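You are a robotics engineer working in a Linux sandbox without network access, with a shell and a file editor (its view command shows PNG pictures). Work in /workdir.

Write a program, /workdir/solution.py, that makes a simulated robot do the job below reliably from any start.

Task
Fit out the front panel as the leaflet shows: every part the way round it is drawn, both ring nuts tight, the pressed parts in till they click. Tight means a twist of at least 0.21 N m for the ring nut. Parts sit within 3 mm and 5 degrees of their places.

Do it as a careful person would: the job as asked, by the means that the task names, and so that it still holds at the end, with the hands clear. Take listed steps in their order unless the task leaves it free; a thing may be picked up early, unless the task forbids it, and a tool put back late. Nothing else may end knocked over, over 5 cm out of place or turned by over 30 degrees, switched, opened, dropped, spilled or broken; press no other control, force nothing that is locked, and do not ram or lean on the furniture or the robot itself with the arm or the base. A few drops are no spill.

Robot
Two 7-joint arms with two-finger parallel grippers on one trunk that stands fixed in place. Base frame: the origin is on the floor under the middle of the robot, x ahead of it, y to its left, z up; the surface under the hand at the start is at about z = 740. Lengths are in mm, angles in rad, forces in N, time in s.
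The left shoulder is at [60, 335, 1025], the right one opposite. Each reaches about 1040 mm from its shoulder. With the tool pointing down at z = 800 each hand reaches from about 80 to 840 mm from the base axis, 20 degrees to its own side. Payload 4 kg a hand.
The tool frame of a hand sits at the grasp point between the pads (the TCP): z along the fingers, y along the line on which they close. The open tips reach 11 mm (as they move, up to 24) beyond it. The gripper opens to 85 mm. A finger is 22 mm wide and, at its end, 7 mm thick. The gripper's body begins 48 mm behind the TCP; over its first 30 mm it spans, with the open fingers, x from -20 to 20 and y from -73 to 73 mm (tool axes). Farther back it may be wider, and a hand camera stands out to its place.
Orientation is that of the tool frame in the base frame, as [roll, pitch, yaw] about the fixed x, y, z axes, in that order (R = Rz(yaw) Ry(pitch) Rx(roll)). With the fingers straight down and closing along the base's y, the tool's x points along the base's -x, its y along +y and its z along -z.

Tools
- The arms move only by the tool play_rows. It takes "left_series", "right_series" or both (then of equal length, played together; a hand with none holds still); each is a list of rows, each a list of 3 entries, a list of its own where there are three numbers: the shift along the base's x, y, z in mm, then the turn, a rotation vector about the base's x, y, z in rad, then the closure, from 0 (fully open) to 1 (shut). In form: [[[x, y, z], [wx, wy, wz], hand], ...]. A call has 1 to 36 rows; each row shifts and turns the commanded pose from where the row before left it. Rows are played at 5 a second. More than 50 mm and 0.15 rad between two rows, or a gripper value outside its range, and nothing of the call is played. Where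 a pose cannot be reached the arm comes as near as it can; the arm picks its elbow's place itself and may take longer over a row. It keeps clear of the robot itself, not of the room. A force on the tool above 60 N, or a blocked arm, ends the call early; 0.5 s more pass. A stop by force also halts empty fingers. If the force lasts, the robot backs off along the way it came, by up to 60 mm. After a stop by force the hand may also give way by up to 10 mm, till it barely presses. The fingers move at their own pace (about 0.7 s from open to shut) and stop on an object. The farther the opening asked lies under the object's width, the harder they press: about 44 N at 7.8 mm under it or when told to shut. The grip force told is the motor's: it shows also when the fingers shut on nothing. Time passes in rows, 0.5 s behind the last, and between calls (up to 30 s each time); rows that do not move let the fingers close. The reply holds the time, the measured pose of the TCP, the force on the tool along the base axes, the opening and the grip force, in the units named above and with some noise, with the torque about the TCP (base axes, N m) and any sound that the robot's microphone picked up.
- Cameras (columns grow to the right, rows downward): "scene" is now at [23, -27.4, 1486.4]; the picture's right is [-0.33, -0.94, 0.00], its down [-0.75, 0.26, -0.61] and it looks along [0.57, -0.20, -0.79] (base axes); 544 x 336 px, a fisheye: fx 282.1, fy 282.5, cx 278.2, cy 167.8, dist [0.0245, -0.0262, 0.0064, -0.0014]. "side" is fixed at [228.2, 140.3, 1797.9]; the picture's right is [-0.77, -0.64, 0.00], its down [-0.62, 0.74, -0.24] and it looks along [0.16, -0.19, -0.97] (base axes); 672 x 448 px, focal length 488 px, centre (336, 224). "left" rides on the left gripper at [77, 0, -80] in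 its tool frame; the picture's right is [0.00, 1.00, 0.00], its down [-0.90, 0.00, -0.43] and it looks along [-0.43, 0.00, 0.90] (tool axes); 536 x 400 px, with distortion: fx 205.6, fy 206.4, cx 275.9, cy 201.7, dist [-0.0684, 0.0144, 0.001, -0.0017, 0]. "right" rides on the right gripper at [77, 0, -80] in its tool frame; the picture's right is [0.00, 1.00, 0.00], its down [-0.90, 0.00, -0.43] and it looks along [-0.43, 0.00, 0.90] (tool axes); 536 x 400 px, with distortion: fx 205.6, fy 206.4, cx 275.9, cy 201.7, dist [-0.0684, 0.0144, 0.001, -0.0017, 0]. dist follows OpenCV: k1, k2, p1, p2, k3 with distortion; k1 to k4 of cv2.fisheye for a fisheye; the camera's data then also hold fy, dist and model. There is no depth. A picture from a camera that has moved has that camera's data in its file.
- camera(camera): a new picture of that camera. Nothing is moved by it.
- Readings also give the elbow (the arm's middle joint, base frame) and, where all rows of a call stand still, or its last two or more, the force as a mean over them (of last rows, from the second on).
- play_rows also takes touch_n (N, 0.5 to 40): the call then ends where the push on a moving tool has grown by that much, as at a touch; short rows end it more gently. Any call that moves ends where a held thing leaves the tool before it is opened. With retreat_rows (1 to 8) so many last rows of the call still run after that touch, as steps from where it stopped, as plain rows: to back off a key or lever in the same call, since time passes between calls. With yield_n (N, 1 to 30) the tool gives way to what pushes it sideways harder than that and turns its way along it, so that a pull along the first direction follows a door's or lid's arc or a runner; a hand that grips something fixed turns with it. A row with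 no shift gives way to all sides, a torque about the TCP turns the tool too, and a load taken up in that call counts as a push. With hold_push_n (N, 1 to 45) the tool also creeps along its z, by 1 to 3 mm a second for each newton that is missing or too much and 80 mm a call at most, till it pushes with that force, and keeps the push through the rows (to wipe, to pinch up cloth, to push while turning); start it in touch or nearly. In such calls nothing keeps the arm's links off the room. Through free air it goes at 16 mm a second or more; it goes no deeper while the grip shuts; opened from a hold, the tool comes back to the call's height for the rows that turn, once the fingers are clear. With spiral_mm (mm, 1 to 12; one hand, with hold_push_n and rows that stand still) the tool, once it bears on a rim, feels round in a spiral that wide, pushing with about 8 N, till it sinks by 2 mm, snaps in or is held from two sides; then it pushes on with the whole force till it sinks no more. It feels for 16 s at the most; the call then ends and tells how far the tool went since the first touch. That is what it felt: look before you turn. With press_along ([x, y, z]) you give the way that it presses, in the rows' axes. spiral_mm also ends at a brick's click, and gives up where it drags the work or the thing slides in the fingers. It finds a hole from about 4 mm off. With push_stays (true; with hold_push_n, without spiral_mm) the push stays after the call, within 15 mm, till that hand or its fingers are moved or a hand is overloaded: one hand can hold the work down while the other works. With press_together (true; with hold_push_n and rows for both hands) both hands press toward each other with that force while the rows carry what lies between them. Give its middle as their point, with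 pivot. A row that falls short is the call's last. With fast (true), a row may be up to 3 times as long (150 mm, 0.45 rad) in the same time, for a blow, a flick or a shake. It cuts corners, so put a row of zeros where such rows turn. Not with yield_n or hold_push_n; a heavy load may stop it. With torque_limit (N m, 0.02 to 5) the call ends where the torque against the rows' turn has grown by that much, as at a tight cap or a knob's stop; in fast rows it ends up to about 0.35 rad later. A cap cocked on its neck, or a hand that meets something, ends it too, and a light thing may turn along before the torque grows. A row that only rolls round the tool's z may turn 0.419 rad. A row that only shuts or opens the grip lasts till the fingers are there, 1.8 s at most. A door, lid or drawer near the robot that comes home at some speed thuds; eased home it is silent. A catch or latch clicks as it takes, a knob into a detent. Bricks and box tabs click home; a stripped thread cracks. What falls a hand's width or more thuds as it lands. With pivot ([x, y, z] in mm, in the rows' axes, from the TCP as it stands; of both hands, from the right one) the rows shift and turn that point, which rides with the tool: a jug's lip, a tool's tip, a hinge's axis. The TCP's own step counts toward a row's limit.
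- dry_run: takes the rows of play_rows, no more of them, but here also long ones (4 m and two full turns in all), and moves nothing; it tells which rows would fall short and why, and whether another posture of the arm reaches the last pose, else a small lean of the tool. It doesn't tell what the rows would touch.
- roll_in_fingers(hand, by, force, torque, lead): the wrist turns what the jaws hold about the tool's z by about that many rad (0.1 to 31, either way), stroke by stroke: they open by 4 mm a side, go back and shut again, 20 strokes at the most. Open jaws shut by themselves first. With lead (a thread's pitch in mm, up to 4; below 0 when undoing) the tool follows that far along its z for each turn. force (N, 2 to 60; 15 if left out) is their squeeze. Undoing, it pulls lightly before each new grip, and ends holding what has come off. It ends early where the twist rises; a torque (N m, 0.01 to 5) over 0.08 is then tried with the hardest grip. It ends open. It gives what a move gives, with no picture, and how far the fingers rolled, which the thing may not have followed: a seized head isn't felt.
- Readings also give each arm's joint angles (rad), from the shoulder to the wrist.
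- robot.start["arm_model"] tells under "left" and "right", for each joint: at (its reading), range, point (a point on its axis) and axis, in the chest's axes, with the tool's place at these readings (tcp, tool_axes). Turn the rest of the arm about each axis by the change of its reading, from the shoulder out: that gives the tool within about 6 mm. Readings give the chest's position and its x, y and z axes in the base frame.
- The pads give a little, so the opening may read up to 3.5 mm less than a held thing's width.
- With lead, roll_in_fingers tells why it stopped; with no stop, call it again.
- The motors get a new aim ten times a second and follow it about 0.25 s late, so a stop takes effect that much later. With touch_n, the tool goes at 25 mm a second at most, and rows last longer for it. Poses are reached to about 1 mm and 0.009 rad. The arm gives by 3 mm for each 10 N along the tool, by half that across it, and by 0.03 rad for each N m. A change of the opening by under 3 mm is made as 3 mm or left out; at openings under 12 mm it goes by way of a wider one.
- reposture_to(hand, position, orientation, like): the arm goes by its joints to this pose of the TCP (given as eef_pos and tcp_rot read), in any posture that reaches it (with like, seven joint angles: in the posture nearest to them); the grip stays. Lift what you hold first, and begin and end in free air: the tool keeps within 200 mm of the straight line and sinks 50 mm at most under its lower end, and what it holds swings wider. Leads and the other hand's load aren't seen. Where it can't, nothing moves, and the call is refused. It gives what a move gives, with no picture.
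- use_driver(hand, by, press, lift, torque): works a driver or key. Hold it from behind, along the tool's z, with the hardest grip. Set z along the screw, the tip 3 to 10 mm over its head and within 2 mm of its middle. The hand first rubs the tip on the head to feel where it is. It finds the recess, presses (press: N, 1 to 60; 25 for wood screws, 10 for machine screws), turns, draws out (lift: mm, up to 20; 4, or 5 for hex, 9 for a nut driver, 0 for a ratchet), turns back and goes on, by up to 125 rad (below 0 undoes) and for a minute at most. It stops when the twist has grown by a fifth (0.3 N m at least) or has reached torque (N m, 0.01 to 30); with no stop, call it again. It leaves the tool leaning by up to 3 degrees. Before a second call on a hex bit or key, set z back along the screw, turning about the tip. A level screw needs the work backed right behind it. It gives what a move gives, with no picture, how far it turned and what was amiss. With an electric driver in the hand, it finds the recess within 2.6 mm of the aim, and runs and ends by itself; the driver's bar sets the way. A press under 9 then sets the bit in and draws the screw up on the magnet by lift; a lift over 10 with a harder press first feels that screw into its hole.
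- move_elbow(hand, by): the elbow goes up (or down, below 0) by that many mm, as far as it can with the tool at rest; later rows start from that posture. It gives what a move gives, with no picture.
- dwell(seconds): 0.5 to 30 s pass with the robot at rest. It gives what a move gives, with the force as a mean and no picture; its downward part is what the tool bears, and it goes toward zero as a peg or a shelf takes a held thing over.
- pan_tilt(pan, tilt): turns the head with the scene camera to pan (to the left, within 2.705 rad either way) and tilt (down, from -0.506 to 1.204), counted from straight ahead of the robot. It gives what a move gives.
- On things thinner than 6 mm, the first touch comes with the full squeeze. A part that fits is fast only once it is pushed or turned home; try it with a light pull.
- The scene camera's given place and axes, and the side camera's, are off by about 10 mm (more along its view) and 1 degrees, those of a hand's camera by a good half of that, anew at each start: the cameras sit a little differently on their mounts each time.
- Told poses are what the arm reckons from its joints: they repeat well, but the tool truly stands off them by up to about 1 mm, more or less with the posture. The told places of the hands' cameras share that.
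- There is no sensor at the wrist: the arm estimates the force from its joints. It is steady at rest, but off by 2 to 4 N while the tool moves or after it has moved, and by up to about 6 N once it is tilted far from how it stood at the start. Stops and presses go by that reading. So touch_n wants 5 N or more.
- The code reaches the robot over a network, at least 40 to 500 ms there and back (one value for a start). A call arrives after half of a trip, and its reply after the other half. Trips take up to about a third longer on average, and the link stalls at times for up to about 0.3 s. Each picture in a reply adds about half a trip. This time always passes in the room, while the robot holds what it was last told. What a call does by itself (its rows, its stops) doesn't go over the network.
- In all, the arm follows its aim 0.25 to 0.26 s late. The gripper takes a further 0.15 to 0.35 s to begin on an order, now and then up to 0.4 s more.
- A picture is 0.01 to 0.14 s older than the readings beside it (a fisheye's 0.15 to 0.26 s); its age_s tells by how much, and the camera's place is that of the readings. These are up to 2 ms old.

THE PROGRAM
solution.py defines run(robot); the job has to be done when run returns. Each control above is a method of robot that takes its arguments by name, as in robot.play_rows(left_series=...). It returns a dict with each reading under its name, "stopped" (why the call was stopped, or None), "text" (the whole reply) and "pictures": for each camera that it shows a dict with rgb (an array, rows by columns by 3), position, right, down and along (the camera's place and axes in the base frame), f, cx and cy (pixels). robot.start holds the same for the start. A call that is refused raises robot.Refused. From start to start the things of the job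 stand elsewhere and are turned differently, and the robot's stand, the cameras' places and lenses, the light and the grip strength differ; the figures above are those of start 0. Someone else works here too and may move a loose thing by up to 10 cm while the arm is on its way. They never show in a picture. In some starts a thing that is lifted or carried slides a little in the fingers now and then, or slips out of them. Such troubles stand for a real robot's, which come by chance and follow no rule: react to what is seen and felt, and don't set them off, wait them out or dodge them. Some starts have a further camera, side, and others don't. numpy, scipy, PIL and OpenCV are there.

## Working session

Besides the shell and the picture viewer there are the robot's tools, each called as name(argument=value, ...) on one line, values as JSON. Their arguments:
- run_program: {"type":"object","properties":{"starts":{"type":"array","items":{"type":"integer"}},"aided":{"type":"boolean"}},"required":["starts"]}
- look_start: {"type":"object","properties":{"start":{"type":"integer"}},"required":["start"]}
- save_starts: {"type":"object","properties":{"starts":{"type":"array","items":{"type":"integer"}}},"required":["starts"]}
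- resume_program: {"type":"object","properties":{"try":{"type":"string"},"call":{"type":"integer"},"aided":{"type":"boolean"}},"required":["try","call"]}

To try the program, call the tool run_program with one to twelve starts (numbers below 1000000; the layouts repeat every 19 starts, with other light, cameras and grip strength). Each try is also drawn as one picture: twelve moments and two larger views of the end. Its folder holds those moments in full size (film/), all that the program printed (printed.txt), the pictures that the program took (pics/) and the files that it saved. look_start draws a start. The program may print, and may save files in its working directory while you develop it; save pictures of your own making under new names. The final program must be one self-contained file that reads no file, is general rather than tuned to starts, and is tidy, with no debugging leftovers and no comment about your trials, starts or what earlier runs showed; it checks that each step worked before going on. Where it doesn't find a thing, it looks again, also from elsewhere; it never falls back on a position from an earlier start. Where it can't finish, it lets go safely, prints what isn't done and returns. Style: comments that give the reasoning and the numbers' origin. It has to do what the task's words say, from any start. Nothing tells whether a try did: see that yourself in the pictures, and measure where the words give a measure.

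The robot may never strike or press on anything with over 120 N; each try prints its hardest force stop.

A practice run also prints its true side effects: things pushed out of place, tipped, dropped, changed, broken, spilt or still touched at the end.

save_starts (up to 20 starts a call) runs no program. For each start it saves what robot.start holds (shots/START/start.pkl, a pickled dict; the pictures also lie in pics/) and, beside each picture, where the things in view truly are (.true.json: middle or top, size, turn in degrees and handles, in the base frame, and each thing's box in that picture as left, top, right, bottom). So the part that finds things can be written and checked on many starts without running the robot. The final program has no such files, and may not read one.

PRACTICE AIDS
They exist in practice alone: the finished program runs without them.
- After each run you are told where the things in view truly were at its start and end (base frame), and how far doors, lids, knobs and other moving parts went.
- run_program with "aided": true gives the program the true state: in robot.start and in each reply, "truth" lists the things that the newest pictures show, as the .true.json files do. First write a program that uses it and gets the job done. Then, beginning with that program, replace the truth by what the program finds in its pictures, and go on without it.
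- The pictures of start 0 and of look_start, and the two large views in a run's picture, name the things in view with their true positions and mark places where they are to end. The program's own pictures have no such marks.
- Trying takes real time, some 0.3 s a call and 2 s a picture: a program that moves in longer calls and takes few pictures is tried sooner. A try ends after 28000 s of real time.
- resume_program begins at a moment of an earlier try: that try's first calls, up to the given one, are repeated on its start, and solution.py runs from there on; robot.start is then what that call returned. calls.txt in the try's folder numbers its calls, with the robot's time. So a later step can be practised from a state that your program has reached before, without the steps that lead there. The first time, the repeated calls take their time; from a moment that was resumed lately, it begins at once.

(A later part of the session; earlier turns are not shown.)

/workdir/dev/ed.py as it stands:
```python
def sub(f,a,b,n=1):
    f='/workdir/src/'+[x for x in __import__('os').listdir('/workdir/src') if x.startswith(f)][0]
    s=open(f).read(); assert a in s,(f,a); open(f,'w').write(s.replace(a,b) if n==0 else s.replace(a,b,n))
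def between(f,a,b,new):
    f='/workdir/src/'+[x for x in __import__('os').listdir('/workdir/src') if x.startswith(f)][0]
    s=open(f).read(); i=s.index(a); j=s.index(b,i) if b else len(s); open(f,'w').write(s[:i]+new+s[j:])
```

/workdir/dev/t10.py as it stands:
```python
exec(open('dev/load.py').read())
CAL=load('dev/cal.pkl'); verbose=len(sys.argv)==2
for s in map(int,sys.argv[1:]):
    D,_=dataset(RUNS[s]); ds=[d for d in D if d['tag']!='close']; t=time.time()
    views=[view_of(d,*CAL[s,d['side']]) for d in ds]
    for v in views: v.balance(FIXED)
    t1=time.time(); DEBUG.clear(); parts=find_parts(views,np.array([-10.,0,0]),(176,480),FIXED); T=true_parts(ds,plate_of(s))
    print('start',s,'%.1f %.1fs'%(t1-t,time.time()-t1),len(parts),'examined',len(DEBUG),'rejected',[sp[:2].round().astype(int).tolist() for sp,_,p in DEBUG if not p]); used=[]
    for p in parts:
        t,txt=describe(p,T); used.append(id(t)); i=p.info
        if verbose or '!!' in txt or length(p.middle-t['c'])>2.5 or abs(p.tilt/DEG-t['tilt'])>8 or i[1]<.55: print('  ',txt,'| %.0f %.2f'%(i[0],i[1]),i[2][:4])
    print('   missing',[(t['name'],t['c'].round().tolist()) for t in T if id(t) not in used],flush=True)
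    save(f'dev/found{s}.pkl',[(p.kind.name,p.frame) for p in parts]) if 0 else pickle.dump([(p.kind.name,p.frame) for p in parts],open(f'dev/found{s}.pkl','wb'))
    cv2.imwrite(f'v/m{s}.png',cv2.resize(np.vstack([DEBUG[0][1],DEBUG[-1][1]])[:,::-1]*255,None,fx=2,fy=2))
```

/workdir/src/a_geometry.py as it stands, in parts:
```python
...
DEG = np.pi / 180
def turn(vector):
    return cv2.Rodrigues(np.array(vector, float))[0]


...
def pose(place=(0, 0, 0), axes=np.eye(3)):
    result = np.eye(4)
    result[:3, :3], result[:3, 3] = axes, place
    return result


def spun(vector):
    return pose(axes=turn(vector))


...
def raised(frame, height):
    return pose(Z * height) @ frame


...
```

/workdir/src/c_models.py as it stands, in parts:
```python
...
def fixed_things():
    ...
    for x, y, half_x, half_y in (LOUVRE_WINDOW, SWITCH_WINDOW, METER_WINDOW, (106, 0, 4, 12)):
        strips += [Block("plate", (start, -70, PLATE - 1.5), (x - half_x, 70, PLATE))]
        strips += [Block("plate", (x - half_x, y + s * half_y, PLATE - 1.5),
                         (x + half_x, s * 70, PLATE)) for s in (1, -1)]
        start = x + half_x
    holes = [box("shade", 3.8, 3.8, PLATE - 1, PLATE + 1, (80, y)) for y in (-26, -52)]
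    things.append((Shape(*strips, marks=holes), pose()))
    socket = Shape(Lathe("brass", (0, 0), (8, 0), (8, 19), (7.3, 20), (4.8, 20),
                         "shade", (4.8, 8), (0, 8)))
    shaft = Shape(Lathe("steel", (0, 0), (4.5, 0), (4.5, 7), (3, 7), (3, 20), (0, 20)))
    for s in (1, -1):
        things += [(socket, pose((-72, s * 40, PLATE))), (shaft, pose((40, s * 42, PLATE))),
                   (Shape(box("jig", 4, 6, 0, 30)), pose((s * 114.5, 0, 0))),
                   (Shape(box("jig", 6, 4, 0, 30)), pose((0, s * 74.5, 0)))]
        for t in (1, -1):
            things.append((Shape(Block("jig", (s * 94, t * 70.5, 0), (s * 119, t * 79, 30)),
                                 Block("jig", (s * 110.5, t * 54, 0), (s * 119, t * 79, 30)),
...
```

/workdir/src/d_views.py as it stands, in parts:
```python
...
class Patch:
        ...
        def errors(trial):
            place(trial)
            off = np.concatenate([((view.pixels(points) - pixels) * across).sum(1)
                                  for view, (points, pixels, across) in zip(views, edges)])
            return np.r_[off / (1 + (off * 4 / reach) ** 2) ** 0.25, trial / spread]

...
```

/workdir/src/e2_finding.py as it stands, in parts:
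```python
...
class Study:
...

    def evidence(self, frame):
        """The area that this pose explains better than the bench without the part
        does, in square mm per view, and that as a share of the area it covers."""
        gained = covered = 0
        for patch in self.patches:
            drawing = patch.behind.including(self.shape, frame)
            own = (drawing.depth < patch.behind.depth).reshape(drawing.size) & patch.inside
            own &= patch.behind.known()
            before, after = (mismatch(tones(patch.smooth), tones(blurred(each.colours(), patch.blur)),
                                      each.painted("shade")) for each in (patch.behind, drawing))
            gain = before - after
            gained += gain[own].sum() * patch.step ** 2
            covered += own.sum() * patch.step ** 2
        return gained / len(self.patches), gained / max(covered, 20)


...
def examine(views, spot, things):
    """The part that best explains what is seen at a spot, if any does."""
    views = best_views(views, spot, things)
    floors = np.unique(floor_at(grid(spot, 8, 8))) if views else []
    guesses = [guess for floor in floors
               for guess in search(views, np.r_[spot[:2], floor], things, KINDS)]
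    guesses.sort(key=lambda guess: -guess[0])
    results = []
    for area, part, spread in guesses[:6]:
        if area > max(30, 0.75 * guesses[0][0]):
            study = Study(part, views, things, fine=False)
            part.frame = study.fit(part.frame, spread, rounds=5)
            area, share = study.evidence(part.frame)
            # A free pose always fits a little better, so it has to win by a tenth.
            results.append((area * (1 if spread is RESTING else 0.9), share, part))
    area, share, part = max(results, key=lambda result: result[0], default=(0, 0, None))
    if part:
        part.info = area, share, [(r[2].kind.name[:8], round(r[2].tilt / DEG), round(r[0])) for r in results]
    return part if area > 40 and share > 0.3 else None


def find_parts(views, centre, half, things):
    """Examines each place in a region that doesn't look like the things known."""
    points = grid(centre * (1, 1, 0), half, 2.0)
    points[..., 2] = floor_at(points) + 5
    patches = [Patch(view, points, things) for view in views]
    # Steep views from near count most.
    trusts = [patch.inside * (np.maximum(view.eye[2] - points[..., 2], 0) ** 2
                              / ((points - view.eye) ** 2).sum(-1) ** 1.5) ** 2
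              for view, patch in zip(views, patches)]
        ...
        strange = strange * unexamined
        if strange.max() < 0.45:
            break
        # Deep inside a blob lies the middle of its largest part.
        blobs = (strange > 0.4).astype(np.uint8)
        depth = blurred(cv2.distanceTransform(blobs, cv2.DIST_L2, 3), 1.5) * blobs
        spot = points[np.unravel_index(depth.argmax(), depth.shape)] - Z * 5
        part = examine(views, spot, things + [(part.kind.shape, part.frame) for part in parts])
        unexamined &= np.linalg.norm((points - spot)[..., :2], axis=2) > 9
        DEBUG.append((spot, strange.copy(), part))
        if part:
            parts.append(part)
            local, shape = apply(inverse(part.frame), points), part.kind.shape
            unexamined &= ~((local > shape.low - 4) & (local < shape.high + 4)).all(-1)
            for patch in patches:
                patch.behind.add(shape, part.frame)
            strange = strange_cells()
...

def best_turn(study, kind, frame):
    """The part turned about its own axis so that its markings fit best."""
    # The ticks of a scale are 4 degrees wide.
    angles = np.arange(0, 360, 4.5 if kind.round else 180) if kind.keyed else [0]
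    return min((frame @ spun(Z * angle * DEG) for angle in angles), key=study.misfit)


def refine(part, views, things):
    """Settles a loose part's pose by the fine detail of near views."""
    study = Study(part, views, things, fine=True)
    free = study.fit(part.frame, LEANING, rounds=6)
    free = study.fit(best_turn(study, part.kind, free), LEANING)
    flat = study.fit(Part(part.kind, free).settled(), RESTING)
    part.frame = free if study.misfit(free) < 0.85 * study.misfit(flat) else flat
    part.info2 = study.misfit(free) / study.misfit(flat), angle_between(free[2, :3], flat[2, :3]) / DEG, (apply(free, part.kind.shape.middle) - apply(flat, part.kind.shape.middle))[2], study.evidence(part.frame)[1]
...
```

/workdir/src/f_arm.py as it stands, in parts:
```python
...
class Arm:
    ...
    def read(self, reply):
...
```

View /workdir/v/a.png

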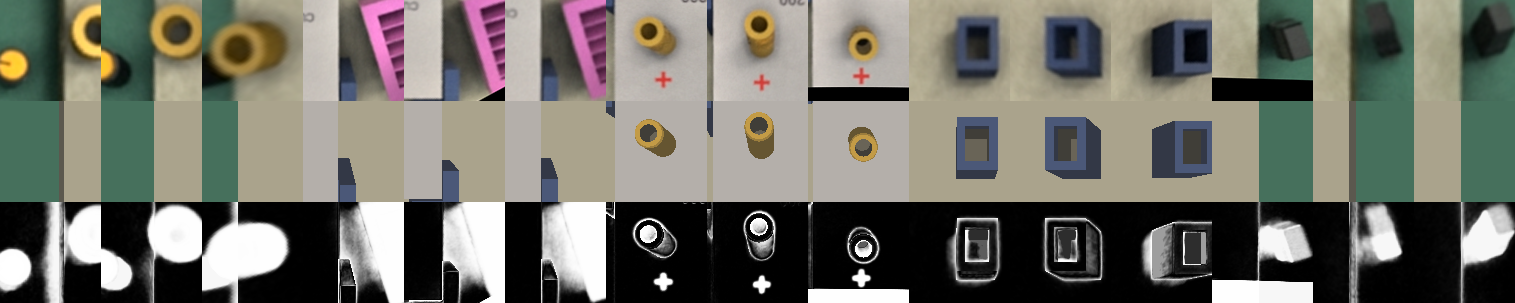

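```bash
cd /workdir; python - <<'E'
exec(open('/workdir/dev/ed.py').read())
sub('d_','35, 225','35, 240')
sub('c_','"shade", (4.8, 8), (0, 8)))','(4.8, 8), "shade", (0, 8)))')
sub('e2','''    def evidence(self, frame):''','''    def outline(self, frame):
        """The share of the edges near this pose that the part accounts for. A
        shadow may be as dark as a black part, but it has no edge."""
        misfit = self.misfit(frame)
        bare = sum(np.log1p(self.errors(patch, raised(frame, -1000)) ** 2 / 300).sum() * patch.step ** 2
                   for patch in self.patches)
        return (bare - misfit) / max(bare, 20)

    def evidence(self, frame):''')
sub('e2','''            results.append((area * (1 if spread is RESTING else 0.9), share, part))''','''            results.append((area * (1 if spread is RESTING else 0.9), share, study.outline(part.frame), part))''')
between('e2','    area, share, part = max(results','def find_parts','''    area, share, outline, part = max(results, key=lambda result: result[0], default=(0, 0, 0, None))
    if part:
        part.info = area, share, [(r[3].kind.name[:8], round(r[3].tilt / DEG), round(r[0]), round(r[2], 2)) for r in sorted(results, key=lambda r: -r[0])]
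    return part if area > 40 and share > 0.3 else None


''')
sub('e2','axis=2) > 9','axis=2) > (9 if part else 14)')
between('e2','def best_turn','def refine','''def best_turn(study, kind, frame):
    """Of the poses with this outline, the one whose markings fit best."""
    frames = [frame]
    if kind.keyed and kind.round:
        # The ticks of a scale are 4 degrees wide.
        frames.append(frame @ pose(Z * kind.shape.high[2], turn(X * np.pi)))
        upright = max(frames, key=lambda each: each[2, 2])
        frames += [upright @ spun(Z * angle * DEG) for angle in np.arange(4.5, 360, 4.5)]
    elif kind.keyed:
        frames.append(frame @ spun(Z * np.pi))
    return min(frames, key=study.misfit)


''')
E
sed -i 's/i\[1\]<.55:/i[1]<.45 or i[2][0][3]<.45:/' dev/t10.py
export OMP_NUM_THREADS=1; (python dev/t10.py 0 1 2 3 5 6 18 > /tmp/o0 2>&1 &  python dev/t10.py 8 9 12 13 15 17 > /tmp/o8 2>&1; wait); cat /tmp/o0 /tmp/o8 | grep -v WARN | grep -v 'scale ring *ok'
```

```text
Still running in the background as job /tmp/bash_jobs.1000/607eafe332e3 (pid 3612).
```

```bash
cd /workdir; sleep 240; cat /tmp/o0 /tmp/o8 | grep -v WARN | grep -v 'scale ring *ok'; grep -n "roll_in" -B12 -A6 dev/x[1-4].py dev/xarm.py | cut -c1-220 | head -70
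```

```text
start 0 0.3 98.6s 15 examined 21 rejected [[-76, 42], [-12, 240], [-76, -38], [-186, 194], [-48, -38], [96, 100]]
   missing []
start 1 0.4 88.5s 15 examined 19 rejected [[-74, 44], [-48, -40], [-74, -38], [12, 334]]
   dust cap               ok       at [-112.  343.   -7.] d [-0.2 -2.   0. ] tilt  90/ 90 dyaw  167 | 179 0.61 [('dust cap', 90, 179, np.float64(0.32)), ('rocker s', 85, 166, np.float64(0.29)), ('green la', 90, 161, np.float64(0.59)), ('dust cap', 180, 150, np.float64(0.26))]
   missing []
start 2 0.3 87.8s 15 examined 18 rejected [[-76, 42], [2, -4], [-48, -38]]
   missing []
start 3 0.3 104.7s 15 examined 21 rejected [[-14, 176], [-74, 42], [-10, 240], [-48, -38], [-72, -40], [56, 202]]
   current meter          ok       at [-15. 167.  16.] d [-4.8  1.8  0.9] tilt  24/  0 dyaw    1 | 417 0.32 [('current ', 24, 417, np.float64(0.62)), ('current ', 18, 203, np.float64(0.49))]
   missing []
start 5 0.4 111.2s 15 examined 22 rejected [[-76, 42], [-8, 136], [4, -8], [-48, -40], [-76, -38], [-26, 92], [-22, 142]]
   dust cap               ok       at [-166.  333.   -7.] d [ 2.2 -1.7 -0.1] tilt  90/ 90 dyaw  122 | 155 0.54 [('dust cap', 90, 155, np.float64(0.61)), ('dust cap', 180, 122, np.float64(0.37))]
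   missing []
start 6 0.4 121.0s 16 examined 24 rejected [[86, 334], [-76, 42], [72, 348], [-76, -40], [4, -8], [-48, -38], [92, -326], [120, -326]]
   dust cap               ok       at [-137.  -26.    8.] d [ 2.5 -0.4 -0.3] tilt  90/ 90 dyaw -112 | 202 0.70 [('dust cap', 90, 202, np.float64(0.63)), ('dust cap', 180, 168, np.float64(0.59))]
   yellow lamp            ok       at [  1. 125.   6.] d [3.6 2.4 0.5] tilt  90/ 90 dyaw  -37 | 52 0.31 [('yellow l', 90, 52, np.float64(0.32)), ('yellow l', 180, 50, np.float64(0.42)), ('green la', 180, 47, np.float64(0.31))]
   missing []
start 18 0.4 90.7s 15 examined 18 rejected [[-76, 42], [-74, -38], [-48, -38]]
   missing []
start 8 0.3 191.4s 16 examined 33 rejected [[-10, 240], [-72, 44], [24, -326], [-118, 328], [-48, -38], [42, -326], [-72, -40], [116, -326], [-30, -326], [-92, -326], [136, -326], [-126, -326], [6, -326], [-24, 326], [-154, -326], [94, -326], [66, 80]]
   rocker switch          ok       at [-33. 337.  -1.] d [-0.9 -1.9  1.7] tilt 170/170 dyaw    5 | 241 0.58 [('rocker s', 170, 241, np.float64(0.45)), ('pointer ', 180, 224, np.float64(0.35)), ('pointer ', 90, 181, np.float64(0.21)), ('rocker s', 86, 153, np.float64(0.34))]
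   dust cap               ok       at [ 24. 327.  -4.] d [ 1.8 -4.2 -0.4] tilt 180/180 dyaw   40 | 88 0.50 [('dust cap', 180, 88, np.float64(0.78)), ('green la', 180, 65, np.float64(0.62)), ('yellow l', 180, 61, np.float64(0.62))]
   black insulating ring  !!vent louvre at [88. 80.  5.] d [ 21.4 -66.6  -5.3] tilt   0/  0 dyaw   68 | 245 0.60 [('black in', 0, 245, np.float64(0.29)), ('rocker s', 85, 197, np.float64(-0.11)), ('rocker s', 86, 188, np.float64(-0.03)), ('rocker s', 85, 187, np.float64(0.11))]
   missing []
start 9 0.4 95.2s 15 examined 22 rejected [[72, 334], [50, 338], [110, 328], [92, 332], [26, 336], [-72, 46], [-48, -40]]
   rocker switch          !!dust cap at [-187.  199.    7.] d [-3.8  1.  -0.8] tilt  85/ 90 dyaw  135 | 131 0.61 [('rocker s', 85, 131, np.float64(0.81)), ('rocker s', 85, 130, np.float64(0.81)), ('rocker s', 85, 129, np.float64(0.85)), ('rocker s', 85, 129, np.float64(0.84))]
   missing [('black insulating ring', [5.0, -194.0, 4.0])]
start 12 0.3 86.5s 15 examined 19 rejected [[-72, 44], [-48, -38], [-10, 238], [-62, 328]]
   missing []
start 13 0.3 282.0s 15 examined 45 rejected [[-6, -4], [-12, 238], [-10, 134], [-72, 44], [-134, -326], [-48, -40], [-84, 180], [132, -326], [-86, 230], [92, -326], [8, 328], [-86, -326], [-58, -326], [-30, -326], [-2, -326], [26, -326], [160, -326], [48, -326], [-84, 130], [112, -324], [88, 124], [-154, -326], [-72, -38], [104, 118], [-118, -326], [40, -42], [66, -326], [-102, -326], [-72, -324], [-44, -324]]
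   missing []
start 15 0.3 110.5s 15 examined 21 rejected [[-76, 44], [-2, -10], [-48, -38], [98, 240], [120, 252], [-132, -80]]
   missing []
start 17 0.4 123.7s 15 examined 25 rejected [[-48, -38], [-74, 44], [-166, 330], [64, 192], [112, 196], [-12, 240], [134, -326], [-164, 308], [0, -324], [84, 194]]
   current meter          ok       at [-144.  314.   14.] d [-0.4 -0.5  0.5] tilt   0/  0 dyaw    0 | 681 0.41 [('current ', 0, 681, np.float64(0.87))]
   missing []
dev/x1.py-6-        R.grip(w+14); z=1.2+tip(w)
dev/x1.py-7-        R.go(at(c[0],c[1],z+20,0)); R.exact(at(c[0],c[1],z,0),'at '+name); R.grip(0,'shut'); R.by(Z*15,step=8); R.by(Z*55,tag='lifted'); return z
dev/x1.py-8-    z=pick('black ins',(-78,-162),30,9)
dev/x1.py-9-    R.go(at(-70,42,z+70,0)); R.exact(at(-70,42,z+51,0),'over'); R.truth('black ins',name='ring_held')
dev/x1.py-10-    R.by(-Z*22.5,step=1.5,touch_n=6,tag='down'); R.go(still=3,hold_push_n=8,tag='push'); R.grip(44,'open'); R.by(Z*50); R.truth('black ins')
dev/x1.py-11-    z=pick('red ins',(-82,-222),30,9)
dev/x1.py-12-    R.go(at(-70,-42,z+70,0)); R.exact(at(-70+2,-42+1.5,z+50,0),'over off')
dev/x1.py-13-    R.go(still=3,hold_push_n=10,spiral_mm=5,tag='spiral'); R.go(still=2,tag='after'); R.grip(44,'open'); R.by(Z*50); R.truth('red ins')
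dev/x1.py-14-    for near,y in(((-75,-285),42),((5,-285),-42)):
dev/x1.py-15-        z=pick('ring nut',near,28,10)
dev/x1.py-16-        R.go(at(-70,y,z+70,0)); R.exact(at(-70,y,z+50,0),'over')
dev/x1.py-17-        R.go(still=3,hold_push_n=8,spiral_mm=4,tag='spiral'); R.truth('ring nut',name='nut_on')
dev/x1.py:18:        R.call('roll_in_fingers',by=6.28,force=15,torque=0.3,lead=1.0); R.truth('ring nut')
dev/x1.py:19:        R.call('roll_in_fingers',by=6.28,force=15,torque=0.3,lead=1.0); R.truth('ring nut')
dev/x1.py-20-        break
--
dev/x2.py-4-    def pick(name,near,w,h):
dev/x2.py-5-        R.go(at(near[0],near[1],150,0)); c=min(R.truth(name),key=lambda t:length(t[0][:2]-near))[0]
dev/x2.py-6-        R.grip(w+14); z=1.2+tip(w)
dev/x2.py-7-        R.go(at(c[0],c[1],z+20,0)); R.exact(at(c[0],c[1],z,0)); R.grip(0); R.by(Z*15,step=8); R.by(Z*55); return z
dev/x2.py-8-    for name,near,y in(('black ins',(-78,-162),40),('red ins',(-82,-222),-40)):
dev/x2.py-9-        z=pick(name,near,30,9)
dev/x2.py-10-        R.go(at(-72,y,z+70,0)); R.exact(at(-72,y,z+50,0),'over')
dev/x2.py-11-        R.go(still=3,hold_push_n=8,spiral_mm=4,tag='spiral'); R.grip(44); R.by(Z*50); R.truth(name)
dev/x2.py-12-    for near,y in(((-75,-285),40),((5,-285),-40)):
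dev/x2.py-13-        z=pick('ring nut',near,28,10)
dev/x2.py-14-        R.go(at(-72,y,z+70,0)); R.exact(at(-72,y,z+50,0),'over')
dev/x2.py-15-        R.go(still=3,hold_push_n=8,spiral_mm=4,tag='spiral'); R.truth('ring nut')
dev/x2.py:16:        R.call('roll_in_fingers',by=31,force=15,torque=0.3,lead=1.5); R.truth('ring nut')
dev/x2.py-17-        if y>0:
dev/x2.py:18:            R.call('roll_in_fingers',by=3,force=15,torque=0.3,lead=1.5); R.truth('ring nut')
dev/x2.py-19-        else:
dev/x2.py:20:            for tq in(.4,.5,.7,1.0): R.call('roll_in_fingers',by=3,force=15,torque=tq,lead=1.5); R.truth('ring nut')
dev/x2.py-21-        R.by(Z*90); yaw=heading(-R.T[:3,0])/DEG; print('yaw',yaw)
dev/x2.py-22-        R.read(robot.reposture_to(hand='right',position=[420,-222,905],orientation=[-np.pi,0,np.pi],like=[-0.504, 0.663, -1.215, 1.923, 0.714, 1.079, 2.128])); R.aim=R.T.copy(); R.say('repost')
dev/x2.py-23-    R.go(at(-60,-330,280,0))
```

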